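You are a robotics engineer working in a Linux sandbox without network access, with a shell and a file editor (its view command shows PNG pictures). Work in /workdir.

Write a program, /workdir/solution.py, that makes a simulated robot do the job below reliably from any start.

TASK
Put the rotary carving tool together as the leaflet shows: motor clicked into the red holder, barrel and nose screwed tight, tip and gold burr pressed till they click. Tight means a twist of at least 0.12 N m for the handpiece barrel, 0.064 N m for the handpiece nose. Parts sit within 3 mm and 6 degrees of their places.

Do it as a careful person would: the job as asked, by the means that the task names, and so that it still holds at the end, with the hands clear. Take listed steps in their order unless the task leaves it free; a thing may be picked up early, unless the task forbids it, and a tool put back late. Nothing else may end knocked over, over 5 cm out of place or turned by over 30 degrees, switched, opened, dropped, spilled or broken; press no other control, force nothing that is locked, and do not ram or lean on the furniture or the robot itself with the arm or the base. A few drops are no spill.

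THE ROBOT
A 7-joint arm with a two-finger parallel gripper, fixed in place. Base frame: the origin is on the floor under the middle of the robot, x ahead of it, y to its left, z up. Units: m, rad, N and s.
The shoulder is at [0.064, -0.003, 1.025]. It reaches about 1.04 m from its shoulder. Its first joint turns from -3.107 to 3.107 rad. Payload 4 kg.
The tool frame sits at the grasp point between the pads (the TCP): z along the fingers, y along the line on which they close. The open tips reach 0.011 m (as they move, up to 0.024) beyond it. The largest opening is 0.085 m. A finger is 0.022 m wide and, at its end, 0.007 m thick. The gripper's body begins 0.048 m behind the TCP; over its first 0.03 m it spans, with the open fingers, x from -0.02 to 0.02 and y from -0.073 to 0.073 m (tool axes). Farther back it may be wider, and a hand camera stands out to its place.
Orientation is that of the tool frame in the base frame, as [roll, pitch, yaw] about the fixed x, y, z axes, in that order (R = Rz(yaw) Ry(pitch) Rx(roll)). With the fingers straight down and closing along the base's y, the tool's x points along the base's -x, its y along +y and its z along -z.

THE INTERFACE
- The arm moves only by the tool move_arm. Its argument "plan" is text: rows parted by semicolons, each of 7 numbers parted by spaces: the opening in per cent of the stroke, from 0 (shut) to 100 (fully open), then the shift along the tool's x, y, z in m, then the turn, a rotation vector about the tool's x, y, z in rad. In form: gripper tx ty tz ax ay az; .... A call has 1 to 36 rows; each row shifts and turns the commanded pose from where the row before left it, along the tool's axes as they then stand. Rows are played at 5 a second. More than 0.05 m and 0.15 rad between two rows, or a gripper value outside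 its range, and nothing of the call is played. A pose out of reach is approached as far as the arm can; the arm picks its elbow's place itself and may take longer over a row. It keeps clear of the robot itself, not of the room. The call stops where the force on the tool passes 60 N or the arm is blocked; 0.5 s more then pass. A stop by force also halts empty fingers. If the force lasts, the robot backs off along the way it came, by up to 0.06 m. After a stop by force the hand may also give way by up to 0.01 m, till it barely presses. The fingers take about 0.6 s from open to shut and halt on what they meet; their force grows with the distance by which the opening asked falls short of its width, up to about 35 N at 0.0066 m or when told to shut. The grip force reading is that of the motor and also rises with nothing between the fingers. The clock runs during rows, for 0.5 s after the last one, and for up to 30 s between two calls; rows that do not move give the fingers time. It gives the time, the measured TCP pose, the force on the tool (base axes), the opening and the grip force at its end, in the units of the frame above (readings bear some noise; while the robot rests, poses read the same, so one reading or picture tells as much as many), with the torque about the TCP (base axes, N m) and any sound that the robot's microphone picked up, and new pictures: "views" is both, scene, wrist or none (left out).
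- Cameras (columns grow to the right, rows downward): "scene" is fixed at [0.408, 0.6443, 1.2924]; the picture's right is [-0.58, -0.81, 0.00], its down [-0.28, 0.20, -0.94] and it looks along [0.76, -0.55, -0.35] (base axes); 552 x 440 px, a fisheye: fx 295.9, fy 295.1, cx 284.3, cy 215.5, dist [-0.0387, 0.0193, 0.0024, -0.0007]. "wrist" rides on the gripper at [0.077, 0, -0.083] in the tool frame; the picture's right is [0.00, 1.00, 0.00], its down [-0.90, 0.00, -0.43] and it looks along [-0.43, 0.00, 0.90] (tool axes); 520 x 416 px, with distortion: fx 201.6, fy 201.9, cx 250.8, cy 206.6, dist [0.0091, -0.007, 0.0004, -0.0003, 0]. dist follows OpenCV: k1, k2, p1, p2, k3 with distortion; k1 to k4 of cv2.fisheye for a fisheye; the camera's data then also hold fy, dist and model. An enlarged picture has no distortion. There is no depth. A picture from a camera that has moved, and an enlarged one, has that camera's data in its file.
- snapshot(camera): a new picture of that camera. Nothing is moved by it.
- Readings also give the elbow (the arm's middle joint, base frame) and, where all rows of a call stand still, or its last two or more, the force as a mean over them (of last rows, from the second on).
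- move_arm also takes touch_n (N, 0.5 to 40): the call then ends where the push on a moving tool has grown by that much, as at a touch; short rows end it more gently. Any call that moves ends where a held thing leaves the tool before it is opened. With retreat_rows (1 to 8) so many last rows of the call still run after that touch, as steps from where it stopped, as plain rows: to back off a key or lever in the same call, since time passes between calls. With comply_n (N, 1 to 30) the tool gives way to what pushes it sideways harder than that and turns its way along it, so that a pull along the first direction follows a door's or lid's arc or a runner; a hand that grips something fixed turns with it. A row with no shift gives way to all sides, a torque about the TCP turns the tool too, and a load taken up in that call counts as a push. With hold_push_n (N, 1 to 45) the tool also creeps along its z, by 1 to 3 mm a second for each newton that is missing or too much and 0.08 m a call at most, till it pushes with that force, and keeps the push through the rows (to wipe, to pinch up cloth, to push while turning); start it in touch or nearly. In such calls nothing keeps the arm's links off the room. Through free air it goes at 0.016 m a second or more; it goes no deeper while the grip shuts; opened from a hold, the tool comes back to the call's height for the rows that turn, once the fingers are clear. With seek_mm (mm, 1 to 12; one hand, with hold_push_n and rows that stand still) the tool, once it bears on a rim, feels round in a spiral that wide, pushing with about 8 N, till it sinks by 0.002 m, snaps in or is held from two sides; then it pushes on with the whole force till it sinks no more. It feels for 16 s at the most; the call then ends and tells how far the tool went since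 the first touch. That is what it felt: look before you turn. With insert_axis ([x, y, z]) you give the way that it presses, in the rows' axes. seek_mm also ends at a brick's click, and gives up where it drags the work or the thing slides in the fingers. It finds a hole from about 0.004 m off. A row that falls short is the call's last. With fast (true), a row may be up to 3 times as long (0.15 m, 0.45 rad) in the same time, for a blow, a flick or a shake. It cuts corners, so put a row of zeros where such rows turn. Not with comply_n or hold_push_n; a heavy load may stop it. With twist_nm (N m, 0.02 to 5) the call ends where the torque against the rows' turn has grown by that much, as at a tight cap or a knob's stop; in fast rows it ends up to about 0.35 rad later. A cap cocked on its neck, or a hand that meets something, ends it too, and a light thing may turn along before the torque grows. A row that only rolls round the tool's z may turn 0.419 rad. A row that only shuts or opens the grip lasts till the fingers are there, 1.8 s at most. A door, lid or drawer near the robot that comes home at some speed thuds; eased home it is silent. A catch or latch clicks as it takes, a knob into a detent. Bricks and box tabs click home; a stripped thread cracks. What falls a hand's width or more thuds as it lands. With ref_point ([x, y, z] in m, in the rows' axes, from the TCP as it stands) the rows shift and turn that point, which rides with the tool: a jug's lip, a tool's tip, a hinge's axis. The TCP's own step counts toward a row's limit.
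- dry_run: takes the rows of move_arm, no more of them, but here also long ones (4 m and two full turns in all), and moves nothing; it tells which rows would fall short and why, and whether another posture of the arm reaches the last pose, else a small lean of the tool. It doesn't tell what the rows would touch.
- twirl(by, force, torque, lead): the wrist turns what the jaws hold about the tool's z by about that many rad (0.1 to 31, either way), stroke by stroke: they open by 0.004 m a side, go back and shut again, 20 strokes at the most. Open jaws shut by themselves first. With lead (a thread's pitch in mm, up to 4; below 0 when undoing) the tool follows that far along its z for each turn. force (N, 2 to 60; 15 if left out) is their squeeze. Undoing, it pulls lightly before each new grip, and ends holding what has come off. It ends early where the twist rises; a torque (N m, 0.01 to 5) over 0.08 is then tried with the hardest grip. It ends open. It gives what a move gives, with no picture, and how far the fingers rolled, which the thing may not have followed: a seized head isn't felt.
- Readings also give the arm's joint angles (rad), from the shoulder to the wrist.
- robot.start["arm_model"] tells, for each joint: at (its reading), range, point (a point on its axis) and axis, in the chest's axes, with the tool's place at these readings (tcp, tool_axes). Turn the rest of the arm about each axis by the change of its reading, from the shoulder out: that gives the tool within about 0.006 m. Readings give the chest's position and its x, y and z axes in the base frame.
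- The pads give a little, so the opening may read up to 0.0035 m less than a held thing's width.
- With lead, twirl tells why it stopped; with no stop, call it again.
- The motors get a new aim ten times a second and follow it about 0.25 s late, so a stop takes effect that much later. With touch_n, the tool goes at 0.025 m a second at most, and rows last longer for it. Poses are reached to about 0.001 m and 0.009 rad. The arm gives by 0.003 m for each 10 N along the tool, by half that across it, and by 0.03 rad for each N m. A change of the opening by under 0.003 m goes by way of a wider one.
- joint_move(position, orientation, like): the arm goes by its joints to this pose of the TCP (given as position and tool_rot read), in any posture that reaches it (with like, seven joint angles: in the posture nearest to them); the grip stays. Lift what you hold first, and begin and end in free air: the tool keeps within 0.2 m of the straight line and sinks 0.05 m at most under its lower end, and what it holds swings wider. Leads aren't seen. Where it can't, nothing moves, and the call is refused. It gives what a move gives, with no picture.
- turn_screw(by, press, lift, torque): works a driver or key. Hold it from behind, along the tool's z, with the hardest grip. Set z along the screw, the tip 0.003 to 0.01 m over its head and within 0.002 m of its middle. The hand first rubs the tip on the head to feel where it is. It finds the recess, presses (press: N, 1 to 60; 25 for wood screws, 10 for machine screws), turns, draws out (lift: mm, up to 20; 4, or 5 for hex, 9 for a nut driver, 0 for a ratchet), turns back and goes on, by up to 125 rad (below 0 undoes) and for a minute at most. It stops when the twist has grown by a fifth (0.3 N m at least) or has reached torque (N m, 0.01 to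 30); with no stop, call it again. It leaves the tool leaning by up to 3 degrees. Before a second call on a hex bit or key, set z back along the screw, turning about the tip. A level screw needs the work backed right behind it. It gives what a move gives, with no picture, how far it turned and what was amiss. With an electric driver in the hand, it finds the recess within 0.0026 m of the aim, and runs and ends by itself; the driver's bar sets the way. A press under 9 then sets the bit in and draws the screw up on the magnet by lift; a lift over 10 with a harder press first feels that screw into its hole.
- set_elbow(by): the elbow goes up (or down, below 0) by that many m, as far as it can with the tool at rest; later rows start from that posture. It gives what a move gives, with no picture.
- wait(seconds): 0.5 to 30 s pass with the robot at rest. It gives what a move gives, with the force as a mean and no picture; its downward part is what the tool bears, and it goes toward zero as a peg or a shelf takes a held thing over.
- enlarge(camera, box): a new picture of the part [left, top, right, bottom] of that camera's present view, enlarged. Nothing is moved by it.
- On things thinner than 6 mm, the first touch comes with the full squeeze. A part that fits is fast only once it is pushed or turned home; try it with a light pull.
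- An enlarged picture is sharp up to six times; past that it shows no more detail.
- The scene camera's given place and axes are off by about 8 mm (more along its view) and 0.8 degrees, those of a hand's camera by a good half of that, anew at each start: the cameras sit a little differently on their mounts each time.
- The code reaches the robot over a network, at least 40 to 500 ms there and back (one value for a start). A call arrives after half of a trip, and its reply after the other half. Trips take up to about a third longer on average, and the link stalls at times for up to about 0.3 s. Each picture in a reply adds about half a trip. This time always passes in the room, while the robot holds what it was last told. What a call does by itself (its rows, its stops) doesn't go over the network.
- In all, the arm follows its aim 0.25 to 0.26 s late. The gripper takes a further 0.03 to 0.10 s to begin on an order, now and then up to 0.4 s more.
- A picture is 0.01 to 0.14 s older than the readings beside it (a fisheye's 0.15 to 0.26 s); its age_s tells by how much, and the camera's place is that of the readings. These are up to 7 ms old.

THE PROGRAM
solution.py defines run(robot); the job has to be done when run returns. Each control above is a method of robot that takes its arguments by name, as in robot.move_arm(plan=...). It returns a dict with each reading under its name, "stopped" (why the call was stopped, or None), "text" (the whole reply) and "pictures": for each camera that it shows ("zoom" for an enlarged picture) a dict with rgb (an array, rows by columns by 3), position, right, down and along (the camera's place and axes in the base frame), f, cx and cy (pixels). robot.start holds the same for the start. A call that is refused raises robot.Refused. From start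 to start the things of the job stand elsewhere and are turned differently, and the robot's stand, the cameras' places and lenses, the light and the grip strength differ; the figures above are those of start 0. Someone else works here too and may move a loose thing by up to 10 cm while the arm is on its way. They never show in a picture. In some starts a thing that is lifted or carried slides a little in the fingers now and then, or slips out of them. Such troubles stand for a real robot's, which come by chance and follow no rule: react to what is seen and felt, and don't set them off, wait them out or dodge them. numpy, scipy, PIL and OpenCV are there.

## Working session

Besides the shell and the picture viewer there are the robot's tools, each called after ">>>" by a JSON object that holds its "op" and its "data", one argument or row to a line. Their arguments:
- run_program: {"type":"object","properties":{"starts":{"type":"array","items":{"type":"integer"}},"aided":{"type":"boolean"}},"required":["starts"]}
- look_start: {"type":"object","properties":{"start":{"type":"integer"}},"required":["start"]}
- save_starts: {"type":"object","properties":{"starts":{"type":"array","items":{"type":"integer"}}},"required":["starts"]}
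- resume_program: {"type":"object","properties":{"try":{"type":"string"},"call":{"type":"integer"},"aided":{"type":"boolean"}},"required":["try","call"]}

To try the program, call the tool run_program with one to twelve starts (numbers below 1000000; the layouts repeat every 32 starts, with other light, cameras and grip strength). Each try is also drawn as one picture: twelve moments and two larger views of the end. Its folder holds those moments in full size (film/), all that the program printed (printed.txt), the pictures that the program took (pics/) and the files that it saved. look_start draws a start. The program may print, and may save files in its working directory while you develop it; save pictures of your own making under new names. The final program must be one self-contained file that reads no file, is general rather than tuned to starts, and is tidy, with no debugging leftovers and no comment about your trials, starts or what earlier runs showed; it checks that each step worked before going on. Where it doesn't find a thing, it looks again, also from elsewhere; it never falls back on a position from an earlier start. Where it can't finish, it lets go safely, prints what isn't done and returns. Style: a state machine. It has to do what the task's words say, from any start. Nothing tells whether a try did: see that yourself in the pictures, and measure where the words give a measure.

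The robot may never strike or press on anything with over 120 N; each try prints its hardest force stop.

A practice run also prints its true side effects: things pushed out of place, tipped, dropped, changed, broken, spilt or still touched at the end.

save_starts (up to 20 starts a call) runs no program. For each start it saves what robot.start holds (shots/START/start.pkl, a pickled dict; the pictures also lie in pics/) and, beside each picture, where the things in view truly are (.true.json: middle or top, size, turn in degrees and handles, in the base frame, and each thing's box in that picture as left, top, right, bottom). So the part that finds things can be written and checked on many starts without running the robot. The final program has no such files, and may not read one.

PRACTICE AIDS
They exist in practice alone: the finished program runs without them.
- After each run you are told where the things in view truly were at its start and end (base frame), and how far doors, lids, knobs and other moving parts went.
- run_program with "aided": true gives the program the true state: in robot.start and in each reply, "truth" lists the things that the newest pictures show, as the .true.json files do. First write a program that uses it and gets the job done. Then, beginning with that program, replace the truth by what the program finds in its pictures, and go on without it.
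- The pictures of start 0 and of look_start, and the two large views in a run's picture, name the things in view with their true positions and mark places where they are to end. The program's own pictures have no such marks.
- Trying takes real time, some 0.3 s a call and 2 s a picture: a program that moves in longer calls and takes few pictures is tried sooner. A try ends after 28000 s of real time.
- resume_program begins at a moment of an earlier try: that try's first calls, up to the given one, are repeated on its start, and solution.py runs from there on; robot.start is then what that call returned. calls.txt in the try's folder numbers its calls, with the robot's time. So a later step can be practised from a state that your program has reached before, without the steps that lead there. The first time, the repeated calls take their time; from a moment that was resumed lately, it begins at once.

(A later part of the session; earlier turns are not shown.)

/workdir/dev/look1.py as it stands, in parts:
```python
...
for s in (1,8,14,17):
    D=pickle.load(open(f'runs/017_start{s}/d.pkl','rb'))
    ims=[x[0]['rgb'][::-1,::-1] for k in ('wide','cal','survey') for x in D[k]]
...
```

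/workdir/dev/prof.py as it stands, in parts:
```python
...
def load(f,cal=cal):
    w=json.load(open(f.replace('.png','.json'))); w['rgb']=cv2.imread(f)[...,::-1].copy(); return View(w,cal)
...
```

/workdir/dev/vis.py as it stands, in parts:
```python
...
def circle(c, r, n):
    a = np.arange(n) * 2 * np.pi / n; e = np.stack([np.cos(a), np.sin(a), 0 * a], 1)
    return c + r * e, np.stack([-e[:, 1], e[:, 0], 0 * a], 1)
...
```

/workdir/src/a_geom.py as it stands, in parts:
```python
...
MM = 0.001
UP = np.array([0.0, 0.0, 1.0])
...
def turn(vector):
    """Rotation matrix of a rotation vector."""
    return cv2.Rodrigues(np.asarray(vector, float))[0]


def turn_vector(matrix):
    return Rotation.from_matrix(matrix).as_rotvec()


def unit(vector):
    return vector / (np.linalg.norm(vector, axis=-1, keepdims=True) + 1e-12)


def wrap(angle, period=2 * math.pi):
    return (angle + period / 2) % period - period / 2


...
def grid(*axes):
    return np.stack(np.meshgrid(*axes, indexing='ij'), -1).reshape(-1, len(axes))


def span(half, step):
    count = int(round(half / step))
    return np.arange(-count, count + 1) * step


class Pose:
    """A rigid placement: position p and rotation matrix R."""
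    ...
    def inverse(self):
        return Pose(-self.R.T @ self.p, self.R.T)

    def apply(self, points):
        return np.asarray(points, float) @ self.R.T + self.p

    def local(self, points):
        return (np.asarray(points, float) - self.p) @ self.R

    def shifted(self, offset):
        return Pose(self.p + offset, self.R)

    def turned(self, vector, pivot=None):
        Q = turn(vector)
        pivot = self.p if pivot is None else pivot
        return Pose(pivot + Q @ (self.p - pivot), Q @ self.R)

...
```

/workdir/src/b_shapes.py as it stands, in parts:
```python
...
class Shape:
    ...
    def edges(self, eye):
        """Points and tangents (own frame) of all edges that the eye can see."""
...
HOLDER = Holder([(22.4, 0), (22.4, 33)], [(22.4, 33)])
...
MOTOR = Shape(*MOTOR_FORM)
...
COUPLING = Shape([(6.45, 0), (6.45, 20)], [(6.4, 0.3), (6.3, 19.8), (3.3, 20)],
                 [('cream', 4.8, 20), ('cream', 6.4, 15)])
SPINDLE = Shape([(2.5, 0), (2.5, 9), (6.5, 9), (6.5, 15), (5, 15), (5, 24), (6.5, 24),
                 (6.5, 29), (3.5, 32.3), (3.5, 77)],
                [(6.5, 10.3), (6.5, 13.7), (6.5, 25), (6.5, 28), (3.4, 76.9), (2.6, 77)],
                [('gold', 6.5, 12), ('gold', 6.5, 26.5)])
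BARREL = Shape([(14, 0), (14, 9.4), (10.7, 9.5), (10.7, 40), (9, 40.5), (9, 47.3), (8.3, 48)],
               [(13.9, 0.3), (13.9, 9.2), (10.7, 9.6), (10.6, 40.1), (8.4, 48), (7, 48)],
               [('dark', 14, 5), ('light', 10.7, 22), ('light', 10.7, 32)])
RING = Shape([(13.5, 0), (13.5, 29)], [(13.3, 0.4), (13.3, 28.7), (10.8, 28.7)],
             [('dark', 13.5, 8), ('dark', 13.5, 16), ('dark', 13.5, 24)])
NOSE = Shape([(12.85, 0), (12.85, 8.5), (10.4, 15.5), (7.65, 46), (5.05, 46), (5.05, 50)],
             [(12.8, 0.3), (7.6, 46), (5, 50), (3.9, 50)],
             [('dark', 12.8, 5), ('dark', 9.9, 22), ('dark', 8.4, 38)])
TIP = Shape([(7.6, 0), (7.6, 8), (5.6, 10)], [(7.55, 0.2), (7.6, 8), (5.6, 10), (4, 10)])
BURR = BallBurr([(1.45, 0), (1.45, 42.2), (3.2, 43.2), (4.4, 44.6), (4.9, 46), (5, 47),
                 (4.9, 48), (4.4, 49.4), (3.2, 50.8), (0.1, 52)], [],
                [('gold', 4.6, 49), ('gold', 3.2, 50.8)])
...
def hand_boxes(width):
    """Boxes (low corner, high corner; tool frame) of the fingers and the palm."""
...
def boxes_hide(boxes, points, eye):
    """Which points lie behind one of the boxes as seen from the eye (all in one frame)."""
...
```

View /tmp/v1.png

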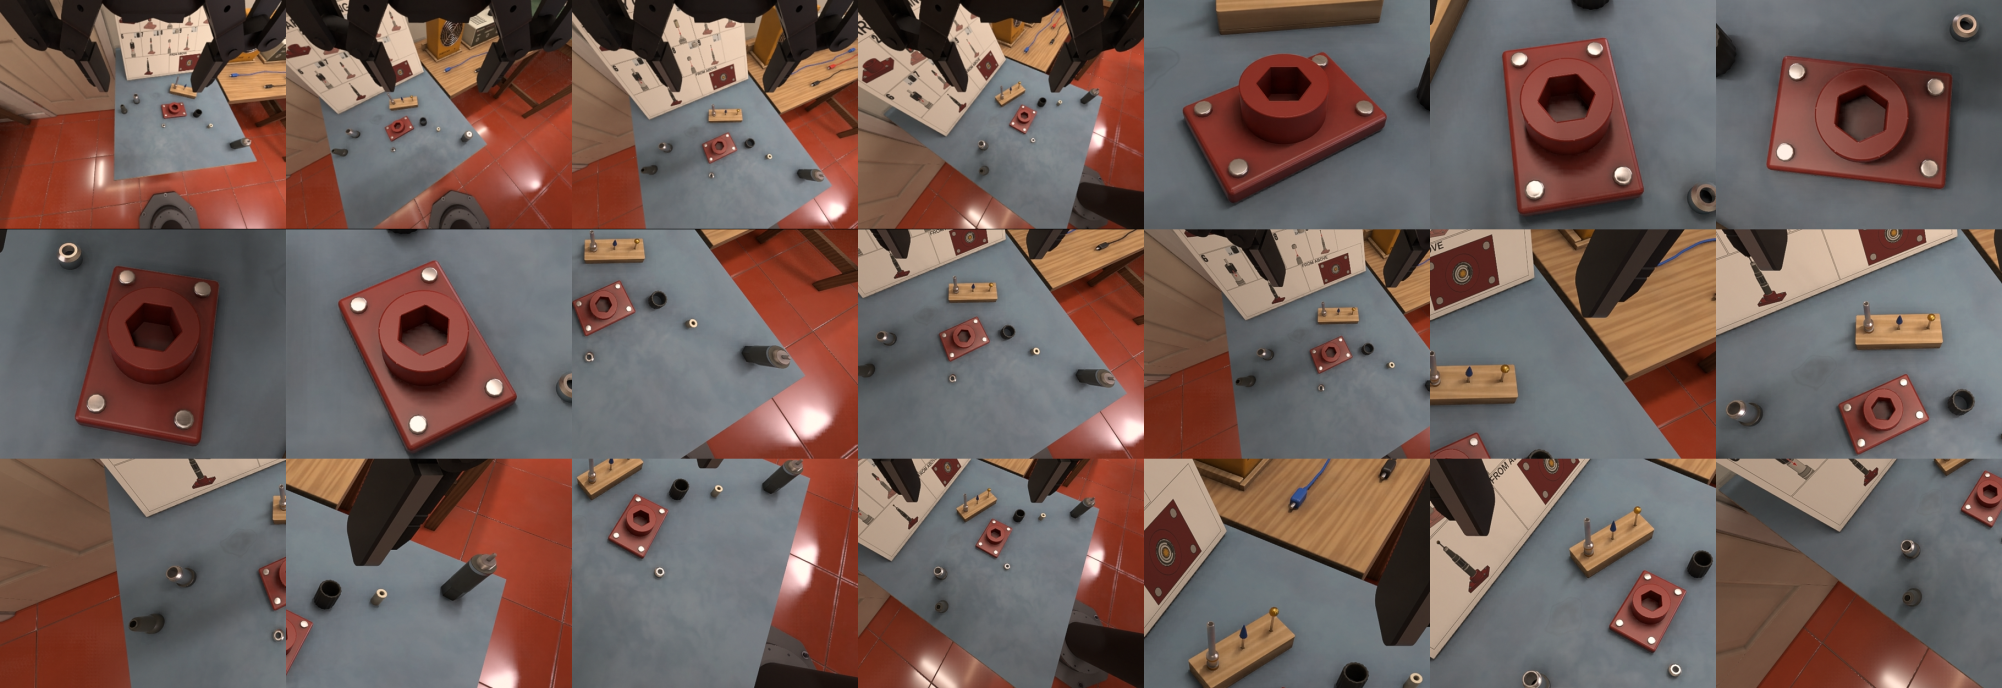

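View /tmp/v8.png

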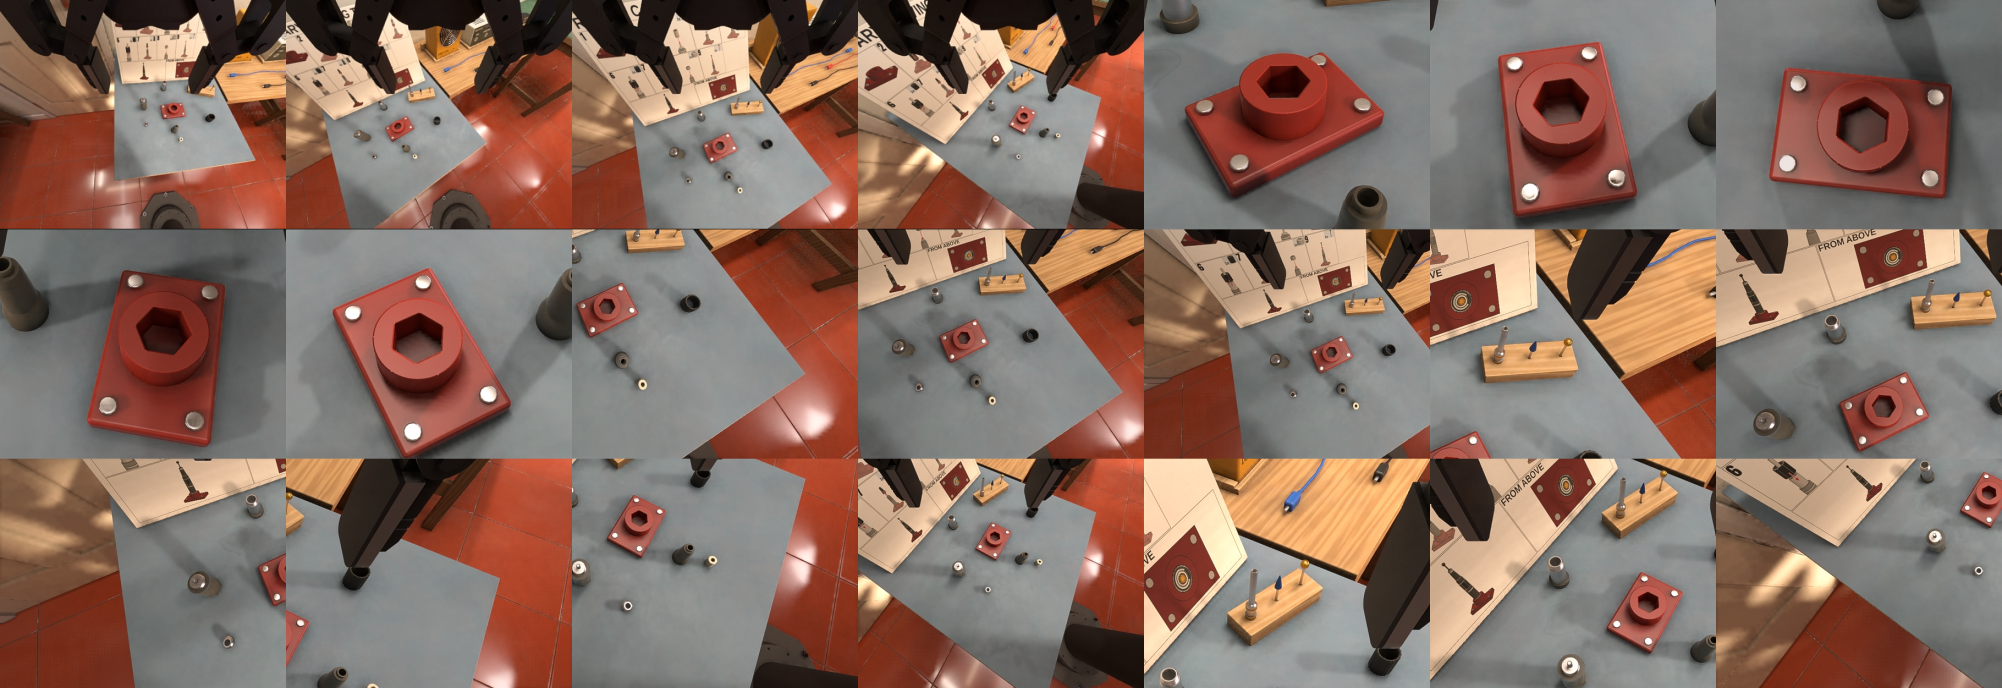

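View /tmp/v14.png

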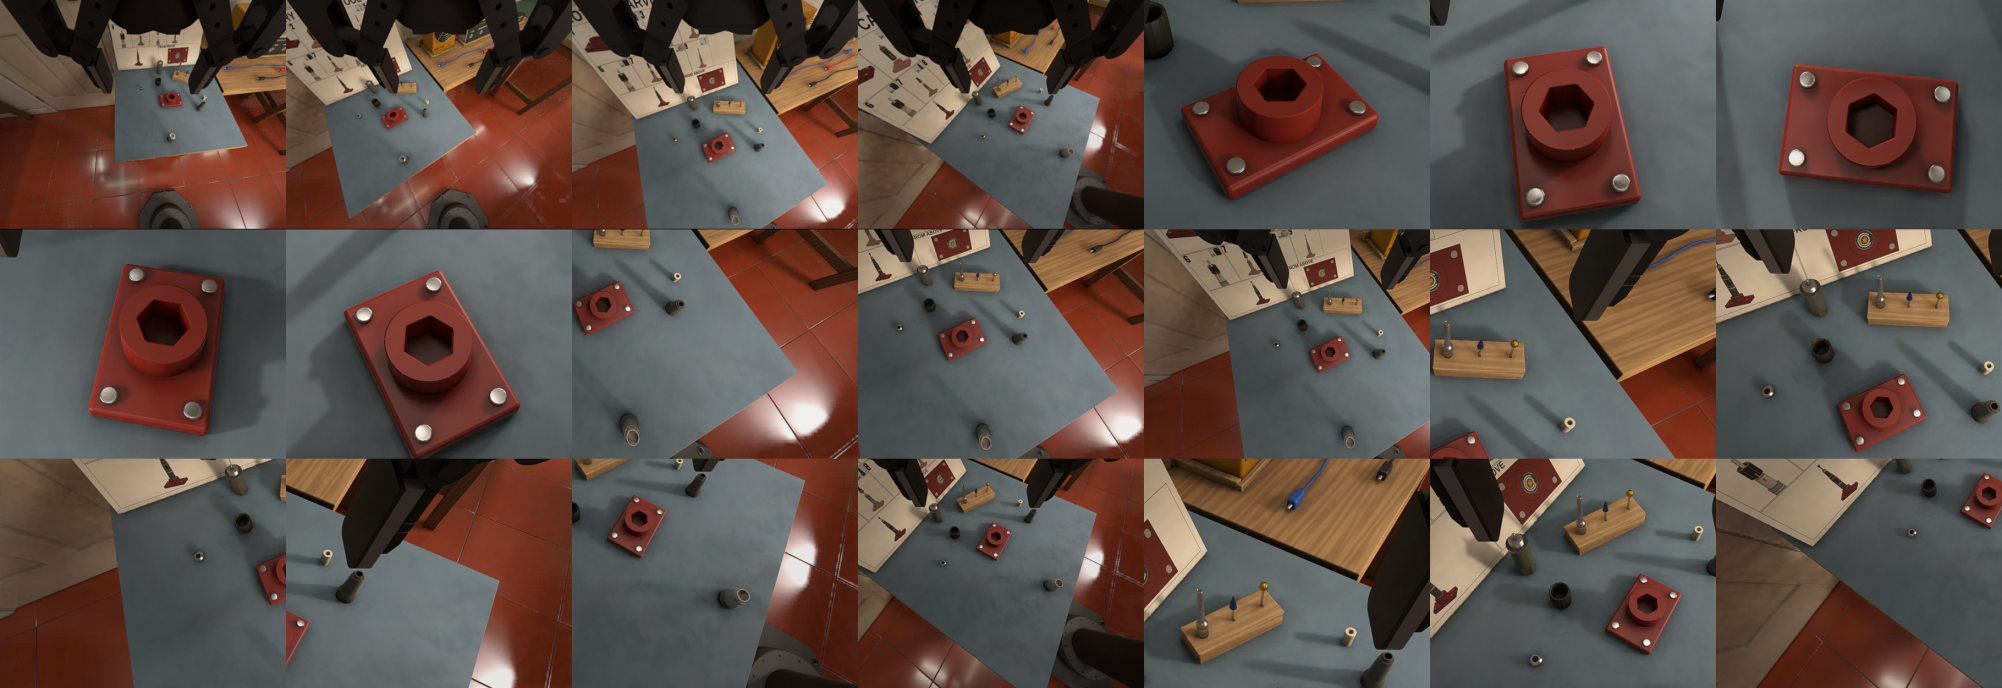

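View /tmp/v17.png

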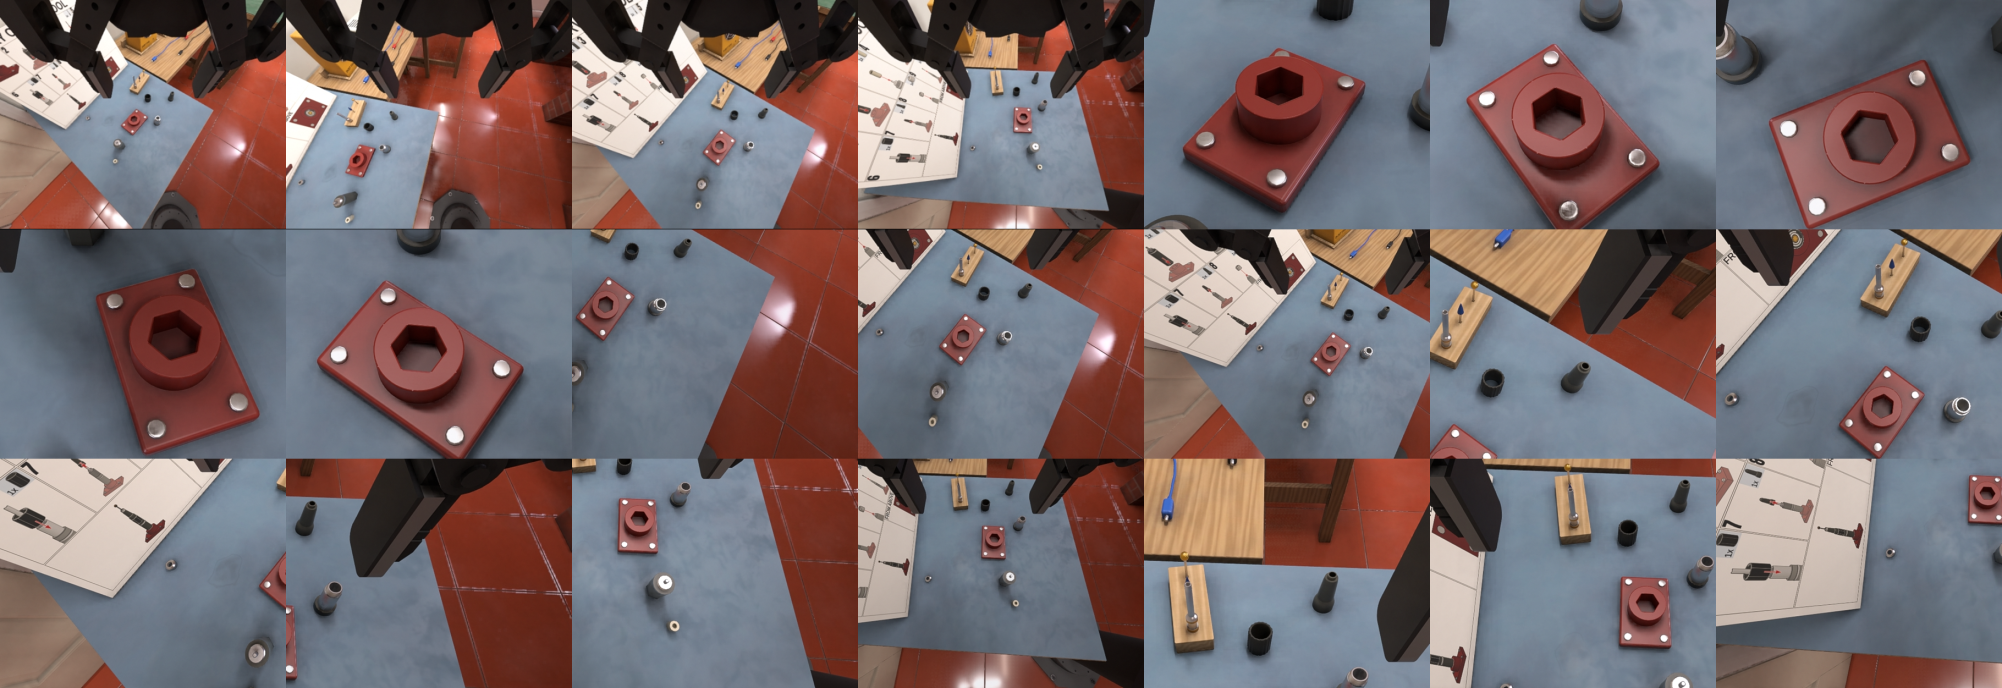

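```bash
cd /workdir && ls shots/0 shots/0/pics; python3 - <<'E'
import json,glob
for s in range(32):
    T={}
    for f in glob.glob(f'shots/{s}/**/*.true.json',recursive=True):
        d=json.load(open(f))
        d=d if isinstance(d,list) else d.get('things',d)
        for t in d: T[t['name']]=t
    print(s,*[{k:v for k,v in T.get(n,{}).items() if k not in('name','box')} for n in('carving tool leaflet','burr block')])
E
```

```text
shots/0:
pics
start.pkl

shots/0/pics:
000_scene.json
000_scene.png
000_scene.true.json
000_wrist.json
000_wrist.png
000_wrist.true.json
0 {} {}
1 {} {}
2 {} {'centre': [0.741, -0.169, 0.75], 'size': [0.116, 0.044, 0.02], 'yaw': -66.0, 'tilt': 0, 'foot_top_z': [0.74, 0.76]}
3 {} {}
4 {} {'centre': [0.565, -0.063, 0.75], 'size': [0.116, 0.044, 0.02], 'yaw': -118.0, 'tilt': 0, 'foot_top_z': [0.74, 0.76]}
5 {} {}
6 {} {'centre': [0.673, -0.097, 0.75], 'size': [0.116, 0.044, 0.02], 'yaw': -119.0, 'tilt': 0, 'foot_top_z': [0.74, 0.76]}
7 {} {'centre': [0.787, -0.057, 0.75], 'size': [0.116, 0.044, 0.02], 'yaw': -90.0, 'tilt': 0, 'foot_top_z': [0.74, 0.76]}
8 {} {}
9 {'centre': [0.891, -0.034, 0.873], 'size': [0.42, 0.193, 0.265], 'yaw': -94.0, 'tilt': 0, 'foot_top_z': [0.74, 1.005]} {'centre': [0.644, -0.139, 0.75], 'size': [0.116, 0.044, 0.02], 'yaw': -80.0, 'tilt': 0, 'foot_top_z': [0.74, 0.76]}
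10 {} {}
11 {} {'centre': [0.764, 0.003, 0.75], 'size': [0.116, 0.044, 0.02], 'yaw': -86.0, 'tilt': 0, 'foot_top_z': [0.74, 0.76]}
12 {} {'centre': [0.638, -0.139, 0.75], 'size': [0.116, 0.044, 0.02], 'yaw': -57.0, 'tilt': 0, 'foot_top_z': [0.74, 0.76]}
13 {} {}
14 {} {}
15 {} {}
16 {} {'centre': [0.592, -0.032, 0.75], 'size': [0.116, 0.044, 0.02], 'yaw': -93.0, 'tilt': 0, 'foot_top_z': [0.74, 0.76]}
17 {} {}
18 {} {}
19 {} {}
20 {} {'centre': [0.676, 0.016, 0.75], 'size': [0.116, 0.044, 0.02], 'yaw': -95.0, 'tilt': 0, 'foot_top_z': [0.74, 0.76]}
21 {} {'centre': [0.648, -0.057, 0.75], 'size': [0.116, 0.044, 0.02], 'yaw': -66.0, 'tilt': 0, 'foot_top_z': [0.74, 0.76]}
22 {} {}
23 {} {}
24 {} {}
25 {} {}
26 {} {'centre': [0.728, -0.18, 0.75], 'size': [0.116, 0.044, 0.02], 'yaw': -75.0, 'tilt': 0, 'foot_top_z': [0.74, 0.76]}
27 {} {}
28 {} {'centre': [0.71, -0.086, 0.75], 'size': [0.116, 0.044, 0.02], 'yaw': -97.0, 'tilt': 0, 'foot_top_z': [0.74, 0.76]}
29 {} {}
30 {} {}
31 {} {'centre': [0.799, -0.026, 0.75], 'size': [0.116, 0.044, 0.02], 'yaw': -95.0, 'tilt': 0, 'foot_top_z': [0.74, 0.76]}
```

View /workdir/start0/pics/000_scene.png

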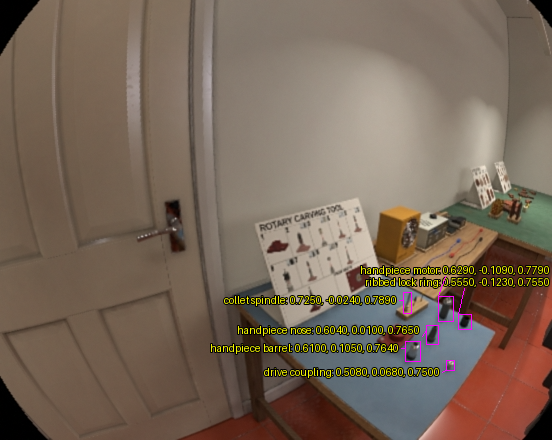

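```bash
cd /workdir && cat > src/c_view.py <<'E'


# ---------------------------------------------------------------- pictures

class View:
    """An undistorted picture of the hand camera, with the state of the hand at that time."""

    BINS = 12               # edge directions

    def __init__(self, picture, tool, width, mount):
        self.rgb = picture['rgb']
        self.size = np.array(self.rgb.shape[1::-1])
        self.focal = picture['f']
        self.centre = np.array([picture['cx'], picture['cy']])
        self.tool, self.width = tool, width
        self.camera = tool * mount
        self.image = cv2.GaussianBlur(12 * np.sqrt(self.rgb.astype(np.float32) + 4), (0, 0), 0.9)
        dx, dy = (cv2.Sobel(self.image, cv2.CV_32F, *d, scale=0.125) for d in ((1, 0), (0, 1)))
        xx, yy, xy = (dx * dx).sum(2), (dy * dy).sum(2), (dx * dy).sum(2)
        self.slope = np.sqrt((xx + yy + np.hypot(xx - yy, 2 * xy)) / 2)
        self.direction = np.arctan2(2 * xy, xx - yy) / 2
        self.grain = max(0.5, float(np.percentile(self.slope, 40)))
        self.maps = {}

    def project(self, points):
        seen = self.camera.local(points)
        return seen[..., :2] / np.maximum(seen[..., 2:], 0.01) * self.focal + self.centre

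    def ray(self, pixels):
        flat = (np.asarray(pixels, float) - self.centre) / self.focal
        return np.concatenate([flat, np.ones_like(flat[..., :1])], -1) @ self.camera.R.T

    def ground(self, pixels, height):
        """Where the pixels' rays meet the level plane at that height."""
        ray = self.ray(pixels)
        return self.camera.p + ray * (height - self.camera.p[2]) / np.minimum(ray[..., 2:], -1e-3)

    def pixel_size(self, point):
        return max(self.camera.local(point)[2], 0.01) / self.focal

    def shows(self, points, border=4):
        """Which points are inside the picture and not behind the fingers."""
        pixels = self.project(points)
        inside = ((pixels > border) & (pixels < self.size - 1 - border)).all(-1)
        boxes = hand_boxes(self.width) + np.array([[-0.8], [0.8]]) * MM
        return inside & ~boxes_hide(boxes, self.tool.local(points), self.tool.local(self.camera.p))

    def colours(self, points):
        pixels = np.clip(np.rint(self.project(points)), 0, self.size - 1).astype(int)
        return (self.image[pixels[..., 1], pixels[..., 0]] / 12) ** 2 - 4

    def normals(self, points, tangents):
        pixels = self.project(points)
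        along = unit(self.project(points + 0.1 * MM * tangents) - pixels)
        return pixels, np.stack([along[:, 1], -along[:, 0]], 1)

    def edge_map(self, slack):
        """Per edge direction and pixel: how near such an edge is, beyond the usual clutter."""
        slack = max(1, round(slack))
        if slack not in self.maps:
            y, x = np.indices(self.slope.shape, np.float32)
            cos, sin = np.cos(self.direction), np.sin(self.direction)
            ridge = np.ones(self.slope.shape, bool)
            for side in (-1, 1):
                ridge &= self.slope >= cv2.remap(self.slope, x + side * cos, y + side * sin, cv2.INTER_LINEAR)
            strength = ridge * np.clip((self.slope / self.grain - 1.8) / 2.7, 0, 1)
            disc = cv2.getStructuringElement(cv2.MORPH_ELLIPSE, (2 * slack + 1,) * 2)
            layers = np.zeros((self.BINS, self.size[1] + 2, self.size[0] + 2), np.float32)
            for k in range(self.BINS):
                off = np.abs(wrap(self.direction - k * math.pi / self.BINS, math.pi))
                near = cv2.dilate(strength * np.clip(2.2 - off / 0.2, 0, 1).astype(np.float32), disc)
                near = cv2.GaussianBlur(near.astype(np.float32), (0, 0), 0.45 * slack)
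                layers[k, 1:-1, 1:-1] = near - 0.7 * cv2.blur(near, (12 * slack + 1,) * 2)
            self.maps = {slack: layers}
        return self.maps[slack]

    def support(self, points, tangents, offsets, slack):
        """Summed edge evidence for the points at each of the offsets; slack is in m."""
        layers = self.edge_map(slack / self.pixel_size(self.ground(self.size / 2, points[0, 2])))
        normal = self.normals(points, tangents)[1]
        layer = np.rint(np.arctan2(normal[:, 1], normal[:, 0]) / math.pi * self.BINS).astype(int) % self.BINS
        seen = (self.camera.local(points)[None] + (offsets @ self.camera.R)[:, None]).astype(np.float32)
        scale = self.focal / np.maximum(seen[..., 2], 0.01)
        x, y = (np.clip(seen[..., k] * scale + self.centre[k] + 1.5, 0, self.size[k] + 1).astype(int)
                for k in (0, 1))
        return layers[layer, y, x].sum(1)

    def snap(self, points, tangents, reach):
        """The nearest strong edge within `reach` pixels across each point: pixel, normal, weight."""
        pixels, normal = self.normals(points, tangents)
        along = np.stack([-normal[:, 1], normal[:, 0]], 1)
        steps = span(math.ceil(reach) + 1.5, 0.5)
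        line = pixels[:, None] + normal[:, None] * steps[:, None]
        profile = sum(cv2.remap(self.image, (line + side * along[:, None]).astype(np.float32), None,
                                cv2.INTER_LINEAR, borderMode=cv2.BORDER_REPLICATE)
                      for side in (-1.5, 0, 1.5))
        slope, steps = np.linalg.norm(profile[:, 4:] - profile[:, :-4], axis=2) / 6, steps[2:-2]
        peak = (slope[:, 1:-1] >= slope[:, :-2]) & (slope[:, 1:-1] >= slope[:, 2:])
        merit = peak * np.sqrt(slope[:, 1:-1]) * np.exp(-0.5 * (steps[1:-1] / (0.7 * reach)) ** 2)
        best, row = merit.argmax(1) + 1, np.arange(len(points))
        before, top, after = (slope[row, best + k] for k in (-1, 0, 1))
        offset = steps[best] + 0.25 * (before - after) / np.minimum(before - 2 * top + after, -1e-6)
        weight = peak.any(1) * np.clip((top / self.grain - 1.2) / 4, 0, 1)
        return pixels + normal * np.where(weight > 0, offset, 0)[:, None], normal, weight


# ---------------------------------------------------------------- matching shapes to pictures

def visible_edges(shape, pose, view, floor=-math.inf):
    """The shape's edges that the view shows, above the height `floor`, in the base frame."""
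    points, tangents = shape.edges(pose.local(view.camera.p))
    points, tangents = pose.apply(points), tangents @ pose.R.T
    keep = view.shows(points) & (points[:, 2] > floor)
    return points[keep], tangents[keep]


def search(shape, views, poses, offsets, slack, floor=-math.inf):
    """Try each pose at each offset; returns the best placement and its share of matched edges."""
    best = (poses[0], -math.inf)
    for pose in poses:
        total, count = np.zeros(len(offsets)), 0
        for view in views:
            points, tangents = visible_edges(shape, pose, view, floor)
            if len(points):
                total += view.support(points, tangents, offsets, slack)
                count += len(points)
        if total.max() / (count + 10) > best[1]:
            best = (pose.shifted(offsets[total.argmax()]), total.max() / (count + 10))
    return best


def solve(residuals, sigmas, rounds=4):
    """Robust Gauss-Newton from zero; the residuals are in pixels and `sigmas` is the prior."""
    x = np.zeros(len(sigmas))
    for _ in range(rounds):
        r = residuals(x * sigmas)
        J = np.stack([(residuals((x + 1e-3 * e) * sigmas) - r) / 1e-3 for e in np.eye(len(x))], 1)
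        w = 1 / (1 + (r / 0.8) ** 2)
        x -= np.linalg.solve(J.T @ (J * w[:, None]) + np.eye(len(x)), J.T @ (w * r) + x)
    return x * sigmas


def refine(shape, views, pose, sigmas, reaches=(1.2, 0.8, 0.5, 0.35), axes=np.eye(3),
           floor=-math.inf, prior=None):
    """Fit the pose to the edges.

    sigmas: freedom to shift along and to turn about the `axes` (six numbers), around `prior`;
    reaches: how far (mm) to look for edges in each round.
    """
    prior = prior or pose
    sigmas = np.maximum(np.array(sigmas, float), 1e-6)
    middle = UP * shape.height / 2
    for reach in reaches:
        matches = []
        for view in views:
            points, tangents = visible_edges(shape, pose, view, floor)
            if len(points):
                pixels = max(1.5, reach * MM / view.pixel_size(pose.p))
                matches.append((view, pose.local(points), *view.snap(points, tangents, pixels)))
        if not matches:
            break
        so_far = np.r_[(pose.apply(middle) - prior.apply(middle)) @ axes,
                       turn_vector(pose.R @ prior.R.T) @ axes]

        def place(x):
            return prior.turned(axes @ x[3:], prior.apply(middle)).shifted(axes @ x[:3])

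        def residuals(x):
            trial = place(x)
            return np.concatenate([((view.project(trial.apply(points)) - found) * normal).sum(1) * weight
                                   for view, points, found, normal, weight in matches])

        pose = place(solve(residuals, sigmas, so_far))
    return pose


def agreement(shape, views, pose, floor=-math.inf, slack=0.5 * MM):
    """Share of the shape's visible edges that the pictures show at this pose."""
    return search(shape, views, [pose], np.zeros((1, 3)), slack, floor)[1]
E
python3 - <<'E'
import re
p='/workdir/src/c_view.py'; s=open(p).read()
s=s.replace('''def solve(residuals, sigmas, rounds=4):
    """Robust Gauss-Newton from zero; the residuals are in pixels and `sigmas` is the prior."""
    x = np.zeros(len(sigmas))
''','''def solve(residuals, sigmas, guess, rounds=4):
    """Robust Gauss-Newton on residuals in pixels, with a prior of width `sigmas` around zero."""
    x = guess / sigmas
''')
open(p,'w').write(s)
E
cat > dev/lib.py <<'E'
import sys,pickle,time,glob,os
ROOT='/workdir/'
for f in sorted(glob.glob(ROOT+'src/[a-h]_*.py')): exec(compile(open(f).read(),f,'exec'))
np.set_printoptions(suppress=True,linewidth=200,precision=3)
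NAMES={'handpiece motor':MOTOR,'drive coupling':COUPLING,'collet spindle':SPINDLE,'handpiece barrel':BARREL,'ribbed lock ring':RING,'handpiece nose':NOSE,'nose tip':TIP,'gold ball burr':BURR}
def draw(v,Ps,im=None,col=(0,255,0),sc=1):
    im=cv2.resize(v.rgb,None,fx=sc,fy=sc,interpolation=cv2.INTER_CUBIC) if im is None else im
    for p in (v.project(Ps)+.5)*sc-.5:
        if np.all(np.abs(p)<1e4): cv2.circle(im,(int(p[0]*16),int(p[1]*16)),10,col,-1,cv2.LINE_AA,4)
    return im
def tile(ims,cols,out='/tmp/v.png',sc=1,rot=True):
    h=max(i.shape[0] for i in ims); w=max(i.shape[1] for i in ims)
    o=np.zeros((h*((len(ims)+cols-1)//cols),w*cols,3),np.uint8)
    for k,i in enumerate(ims): o[k//cols*h:k//cols*h+i.shape[0],k%cols*w:k%cols*w+i.shape[1]]=i[::-1,::-1] if rot else i
    cv2.imwrite(out,cv2.resize(o,None,fx=sc,fy=sc,interpolation=cv2.INTER_AREA)[...,::-1])
E
cat > src/f_find.py <<'E'


# ---------------------------------------------------------------- finding things

def upright(point, yaw=0.0):
    return Pose(point, turn([0, 0, yaw]))


def calibrate(views, mount, holder):
    """Fit the camera's mount and the holder's pose to views of the holder from several sides."""
    shifts = grid(span(21 * MM, 1.5 * MM), span(21 * MM, 1.5 * MM), span(14 * MM, 7 * MM))
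    placed = []
    for view in views:
        guesses = [holder.turned(UP * angle) for angle in span(0.08, 0.04)]
        pose, _ = search(HOLDER, [view], guesses, shifts @ view.camera.R.T, 1.2 * MM)
        placed.append(refine(HOLDER, [view], pose, [0.01] * 3 + [0.02] * 3, (1.5, 1.0, 0.6, 0.4)))

    def unpack(x):
        return mount * Pose(x[:3], turn(x[3:6])), holder.turned(UP * x[9]).shifted(x[6:9])

    def residuals(x):
        trial_mount, trial = unpack(x)
        errors = []
        for view, points, found, normal, weight in matches:
            view.camera = view.tool * trial_mount
            errors.append(((view.project(trial.apply(points)) - found) * normal).sum(1) * weight)
        return np.concatenate(errors)

    x = np.zeros(10)
    for reach in (0.4, 0.8, 0.5):
        matches = []
        for view, pose in zip(views, placed):
            points, tangents = visible_edges(HOLDER, pose, view)
            pixels = max(1.5, reach * MM / view.pixel_size(pose.p))
            matches.append((view, pose.local(points), *view.snap(points, tangents, pixels)))
        x = solve(residuals, np.array([0.006] * 3 + [0.01] * 3 + [0.03] * 4), x, 12)
        residuals(x)
        placed = [unpack(x)[1]] * len(views)
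    return unpack(x)
E
cat > dev/t3.py <<'E'
exec(open('/workdir/dev/lib.py').read())
ims=[]
for s in (1,8,14,17):
    D=pickle.load(open(f'runs/017_start{s}/d.pkl','rb')); m=Pose(*D['mount'])
    V=[View(p,Pose(a,b),w,m) for p,a,b,w in D['cal']]
    t=time.time()
    v=V[4]; c=v.ground(v.size/2,0.755); c[2]=0.74
    h,sc=search(HOLDER,[v],[upright(c,y) for y in np.arange(0,math.pi,0.06)],grid(span(.021,.0015),span(.021,.0015),span(.014,.014))@v.camera.R.T,0.0015)
    t1=time.time()
    m2,h2=calibrate(V,m,h)
    d=m.inverse()*m2
    print(s,h.p,h.yaw,round(sc,2),'|',h2.p*1e3,h2.yaw,d.p*1e3,turn_vector(d.R)*1e3,[round(agreement(HOLDER,[v],h2),2) for v in V],[round(v.grain,2) for v in V],round(t1-t,1),round(time.time()-t1,1))
    print('   per view',*[(refine(HOLDER,[v],h2,[.01,.01,0,0,0,0]).p-h2.p)[:2]*1e3 for v in V])
    ims+=[draw(v,visible_edges(HOLDER,h2,v)[0]) for v in V[:2]]
    D['m2']=(m2.p,m2.R); D['h']=(h2.p,h2.R); pickle.dump(D,open(f'/tmp/d{s}.pkl','wb'))
tile(ims,4,sc=.9)
E
python3 dev/t3.py
```

```text
1 [ 0.628 -0.021  0.74 ] 1.56 0.69 | [629.789 -19.685 740.281] 1.5525483190238245 [ 2.097 -1.549  2.3  ] [ 0.987 -3.784 11.572] [np.float64(0.69), np.float64(0.72), np.float64(0.66), np.float64(0.69), np.float64(0.73)] [0.5, 0.5, 0.5, 0.5, 0.5] 2.9 3.8
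   per view [ 0.1   -0.153] [0.04  0.104] [-0.049 -0.   ] [-0.006 -0.023] [ 0.021 -0.005]
8 [ 0.628 -0.019  0.738] 1.56 0.69 | [629.819 -19.928 740.255] 1.5546693449586002 [ 3.237 -2.384 -1.496] [-10.01   -2.821  15.914] [np.float64(0.7), np.float64(0.71), np.float64(0.65), np.float64(0.69), np.float64(0.72)] [0.5, 0.5, 0.5, 0.5, 0.5] 2.7 3.6
   per view [ 0.239 -0.155] [0.073 0.019] [-0.086  0.164] [-0.059 -0.175] [0.05  0.042]
14 [ 0.676 -0.02   0.737] 1.56 0.68 | [680.026 -20.092 740.048] 1.5603218954636573 [ 3.312 -0.82  -4.942] [0.137 0.873 2.534] [np.float64(0.69), np.float64(0.71), np.float64(0.68), np.float64(0.7), np.float64(0.72)] [0.5, 0.5, 0.5, 0.5, 0.5] 3.0 4.3
   per view [ 0.145 -0.022] [-0.02   0.046] [-0.166 -0.088] [ 0.042 -0.044] [0.009 0.05 ]
17 [0.596 0.15  0.736] 2.34 0.66 | [600.973 148.495 739.687] 2.348798192632127 [3.658 4.11  0.618] [7.022 2.488 6.559] [np.float64(0.69), np.float64(0.69), np.float64(0.68), np.float64(0.67), np.float64(0.72)] [0.5, 0.5, 0.5, 0.5, 0.5] 2.8 3.9
   per view [0.025 0.142] [ 0.064 -0.112] [-0.041  0.153] [-0.013 -0.098] [ 0.001 -0.006]
```

View /tmp/v.png

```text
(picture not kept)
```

```bash
cd /workdir && ls src /tmp/d*.pkl && cat > dev/t4.py <<'E'
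exec(open('/workdir/dev/lib.py').read())
ims=[]
for s in (1,8,14,17):
    D=pickle.load(open(f'/tmp/d{s}.pkl','rb')); m=Pose(*D['m2']); H=Pose(*D['h'])
    V=[View(p,Pose(a,b),w,m) for p,a,b,w in D['survey']]
    L=D['truth']['carving tool leaflet']; print(s,'leaflet',H.local(L['centre']),L['yaw']-math.degrees(H.yaw), 'block',H.local(D['truth']['burr block']['centre']))
    for n,sh in NAMES.items():
        t=D['truth'][n]; p=upright([*t['centre'][:2],t['foot_top_z'][0]]); fl=0.76 if sh in(SPINDLE,BURR) else 0
        vs=sorted([v for v in V if v.shows(p.apply([[0,0,sh.height*.5],[0,0,sh.height]]),15).all()],key=lambda v:v.pixel_size(p.p))
        if not vs: print(n,'unseen'); ims.append(np.zeros((10,10,3),np.uint8)); continue
        q=refine(sh,vs[:2],p,[.003,.003,0,0,0,0],floor=fl)
        print('  ',n,H.local(p.p)[:2],len(vs),(q.p-p.p)[:2]*1e3,[(round(v.pixel_size(p.p)*1e3,2),round(float(agreement(sh,[v],q,fl)),2)) for v in vs])
        v=vs[0]; c=v.project(q.apply([0,0,sh.height/2])); k=v.pixel_size(p.p)/0.00035; A=np.array([[k,0,120-k*c[0]],[0,k,120-k*c[1]]])
        im=cv2.warpAffine(v.rgb,A,(240,240),flags=cv2.INTER_CUBIC)
        ims.append(im)
tile(ims,8)
E
python3 dev/t4.py
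```

```text
/tmp/d1.pkl
/tmp/d14.pkl
/tmp/d17.pkl
/tmp/d8.pkl

src:
a_geom.py
b_shapes.py
c_view.py
d_arm.py
e_eye.py
f_find.py
1 leaflet [-0.011 -0.297  0.133] -175.95446617019564 block [-0.062 -0.091  0.01 ]
   handpiece motor [-0.19   0.164] 4 [-0.069  1.276] [(np.float64(0.73), 0.02), (np.float64(0.91), 0.11), (np.float64(1.13), 0.11), (np.float64(1.62), -0.03)]
   drive coupling [-0.126  0.085] 7 [-0.81  0.17] [(np.float64(0.61), 0.0), (np.float64(0.72), -0.01), (np.float64(0.97), 0.05), (np.float64(0.98), -0.01), (np.float64(1.2), 0.04), (np.float64(1.43), 0.08), (np.float64(1.6), -0.01)]
   collet spindle [-0.024 -0.107] 6 [-1.323 -0.166] [(np.float64(0.6), 0.1), (np.float64(0.76), 0.1), (np.float64(0.76), 0.31), (np.float64(1.36), 0.32), (np.float64(1.58), 0.21), (np.float64(1.62), 0.3)]
   handpiece barrel [ 0.152 -0.063] 6 [1.901 0.945] [(np.float64(0.69), 0.45), (np.float64(0.84), 0.47), (np.float64(0.93), 0.4), (np.float64(1.24), 0.5), (np.float64(1.35), 0.43), (np.float64(1.47), 0.45)]
   ribbed lock ring [-0.091  0.028] 9 [-0.981  0.625] [(np.float64(0.61), 0.22), (np.float64(0.7), 0.28), (np.float64(0.72), 0.21), (np.float64(0.77), 0.19), (np.float64(0.98), 0.17), (np.float64(1.01), 0.39), (np.float64(1.26), 0.46), (np.float64(1.49), 0.49), (np.float64(1.6), 0.28)]
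   handpiece nose [ 0.207 -0.019] 4 [1.994 1.207] [(np.float64(0.78), 0.46), (np.float64(0.86), 0.46), (np.float64(1.24), 0.47), (np.float64(1.36), 0.55)]
   nose tip [0.053 0.063] 6 [0.169 0.879] [(np.float64(0.66), 0.23), (np.float64(0.84), 0.23), (np.float64(0.91), 0.44), (np.float64(1.12), 0.56), (np.float64(1.34), 0.43), (np.float64(1.38), 0.35)]
   gold ball burr [-0.099 -0.076] 8 [-0.433 -0.972] [(np.float64(0.64), 0.06), (np.float64(0.69), 0.29), (np.float64(0.78), 0.31), (np.float64(0.81), 0.04), (np.float64(1.12), 0.31), (np.float64(1.39), 0.27), (np.float64(1.65), 0.28), (np.float64(1.68), 0.11)]
8 leaflet [-0.001 -0.264  0.133] -182.07599200449607 block [-0.148 -0.089  0.01 ]
   handpiece motor [ 0.121 -0.03 ] 7 [ 0.817 -0.465] [(np.float64(0.66), 0.53), (np.float64(0.68), 0.18), (np.float64(0.84), 0.23), (np.float64(0.95), 0.53), (np.float64(1.24), 0.42), (np.float64(1.39), 0.45), (np.float64(1.44), 0.45)]
   drive coupling [-0.002  0.126] 5 [-1.452 -0.482] [(np.float64(0.87), 0.12), (np.float64(0.88), 0.09), (np.float64(1.09), 0.11), (np.float64(1.28), 0.19), (np.float64(1.43), 0.17)]
   collet spindle [-0.109 -0.102] 7 [0.488 0.183] [(np.float64(0.66), -0.04), (np.float64(0.71), 0.18), (np.float64(0.8), 0.13), (np.float64(0.82), -0.04), (np.float64(1.45), 0.1), (np.float64(1.69), 0.16), (np.float64(1.74), -0.03)]
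   handpiece barrel [ 0.019 -0.124] 6 [ 1.006 -1.181] [(np.float64(0.76), 0.23), (np.float64(0.79), 0.51), (np.float64(0.97), 0.49), (np.float64(1.43), 0.46), (np.float64(1.62), 0.33), (np.float64(1.67), 0.45)]
   ribbed lock ring [-0.139  0.054] 3 [-1.884  1.298] [(np.float64(1.03), 0.59), (np.float64(1.28), 0.56), (np.float64(1.49), 0.64)]
   handpiece nose [0.012 0.084] 6 [-0.766  2.406] [(np.float64(0.64), 0.48), (np.float64(0.88), 0.5), (np.float64(0.92), 0.29), (np.float64(1.14), 0.33), (np.float64(1.33), 0.4), (np.float64(1.45), 0.48)]
   nose tip [0.12  0.048] 6 [-0.542 -0.092] [(np.float64(0.76), 0.07), (np.float64(0.81), 0.32), (np.float64(0.91), 0.35), (np.float64(1.13), 0.12), (np.float64(1.32), 0.26), (np.float64(1.33), 0.5)]
   gold ball burr [-0.185 -0.075] 7 [-1.532 -0.471] [(np.float64(0.7), 0.08), (np.float64(0.72), 0.51), (np.float64(0.82), 0.49), (np.float64(0.87), 0.06), (np.float64(1.48), 0.48), (np.float64(1.72), 0.36), (np.float64(1.85), 0.18)]
14 leaflet [ 0.024 -0.309  0.133] -180.3998592919204 block [-0.094 -0.117  0.01 ]
   handpiece motor [ 0.026 -0.174] 5 [ 1.581 -1.303] [(np.float64(0.78), 0.42), (np.float64(0.83), 0.46), (np.float64(1.49), 0.41), (np.float64(1.65), 0.39), (np.float64(1.76), 0.37)]
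   drive coupling [-0.15   0.006] 9 [-1.258  1.031] [(np.float64(0.65), 0.51), (np.float64(0.67), 0.53), (np.float64(0.75), 0.54), (np.float64(0.78), 0.59), (np.float64(0.83), 0.6), (np.float64(1.09), 0.54), (np.float64(1.36), 0.52), (np.float64(1.6), 0.58), (np.float64(1.74), 0.57)]
   collet spindle [-0.058 -0.135] 7 [-0.028 -0.614] [(np.float64(0.64), 0.43), (np.float64(0.72), 0.39), (np.float64(0.8), 0.42), (np.float64(0.81), 0.44), (np.float64(1.46), 0.28), (np.float64(1.7), 0.36), (np.float64(1.71), 0.35)]
   handpiece barrel [0.033 0.17 ] 5 [0.053 1.231] [(np.float64(0.82), 0.21), (np.float64(0.82), 0.33), (np.float64(1.02), 0.32), (np.float64(1.2), 0.41), (np.float64(1.35), 0.38)]
   ribbed lock ring [ 0.041 -0.104] 7 [ 0.707 -0.007] [(np.float64(0.74), 0.53), (np.float64(0.77), 0.52), (np.float64(0.94), 0.55), (np.float64(1.08), 0.6), (np.float64(1.39), 0.52), (np.float64(1.57), 0.59), (np.float64(1.64), 0.61)]
   handpiece nose [-0.115  0.054] 3 [-0.148  2.075] [(np.float64(1.02), 0.51), (np.float64(1.27), 0.5), (np.float64(1.5), 0.44)]
   nose tip [ 0.125 -0.083] 7 [-0.058 -0.614] [(np.float64(0.68), 0.25), (np.float64(0.73), 0.2), (np.float64(0.89), 0.26), (np.float64(0.98), 0.4), (np.float64(1.31), 0.39), (np.float64(1.44), 0.36), (np.float64(1.54), 0.31)]
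   gold ball burr [-0.129 -0.099] 7 [-1.224 -0.089] [(np.float64(0.67), 0.56), (np.float64(0.73), 0.57), (np.float64(0.82), 0.6), (np.float64(0.85), 0.55), (np.float64(1.47), 0.51), (np.float64(1.73), 0.44), (np.float64(1.79), 0.46)]
17 leaflet [-0.004 -0.314  0.133] -172.57622336577663 block [-0.161 -0.109  0.01 ]
   handpiece motor [0.103 0.027] 5 [-0.313  1.068] [(np.float64(0.76), 0.54), (np.float64(0.83), 0.52), (np.float64(1.12), 0.54), (np.float64(1.32), 0.56), (np.float64(1.37), 0.48)]
   drive coupling [0.151 0.048] 4 [-0.276  1.747] [(np.float64(0.78), 0.54), (np.float64(1.05), 0.54), (np.float64(1.23), 0.49), (np.float64(1.29), 0.55)]
   collet spindle [-0.122 -0.102] 7 [-1.104 -0.962] [(np.float64(0.64), 0.51), (np.float64(0.72), 0.47), (np.float64(0.8), 0.45), (np.float64(0.81), 0.44), (np.float64(1.46), 0.39), (np.float64(1.71), 0.26), (np.float64(1.72), 0.35)]
   handpiece barrel [-0.054  0.073] 8 [-0.859  0.856] [(np.float64(0.7), 0.5), (np.float64(0.72), 0.5), (np.float64(0.76), 0.53), (np.float64(0.98), 0.43), (np.float64(1.01), 0.47), (np.float64(1.26), 0.46), (np.float64(1.48), 0.49), (np.float64(1.62), 0.39)]
   ribbed lock ring [-0.116 -0.025] 8 [-0.713  0.037] [(np.float64(0.65), 0.52), (np.float64(0.7), 0.57), (np.float64(0.79), 0.59), (np.float64(0.81), 0.6), (np.float64(1.14), 0.58), (np.float64(1.42), 0.59), (np.float64(1.67), 0.64), (np.float64(1.73), 0.62)]
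   handpiece nose [-0.183  0.053] 8 [-2.346  0.657] [(np.float64(0.68), 0.58), (np.float64(0.7), 0.57), (np.float64(0.81), 0.58), (np.float64(0.86), 0.56), (np.float64(1.15), 0.55), (np.float64(1.43), 0.47), (np.float64(1.67), 0.56), (np.float64(1.83), 0.54)]
   nose tip [ 0.108 -0.161] 6 [0.299 0.332] [(np.float64(0.71), 0.49), (np.float64(0.87), 0.51), (np.float64(0.95), 0.48), (np.float64(1.29), 0.44), (np.float64(1.38), 0.48), (np.float64(1.51), 0.4)]
   gold ball burr [-0.201 -0.116] 6 [-1.749 -0.884] [(np.float64(0.69), 0.48), (np.float64(0.78), 0.51), (np.float64(0.88), 0.52), (np.float64(1.59), 0.41), (np.float64(1.86), 0.25), (np.float64(1.87), 0.38)]
```

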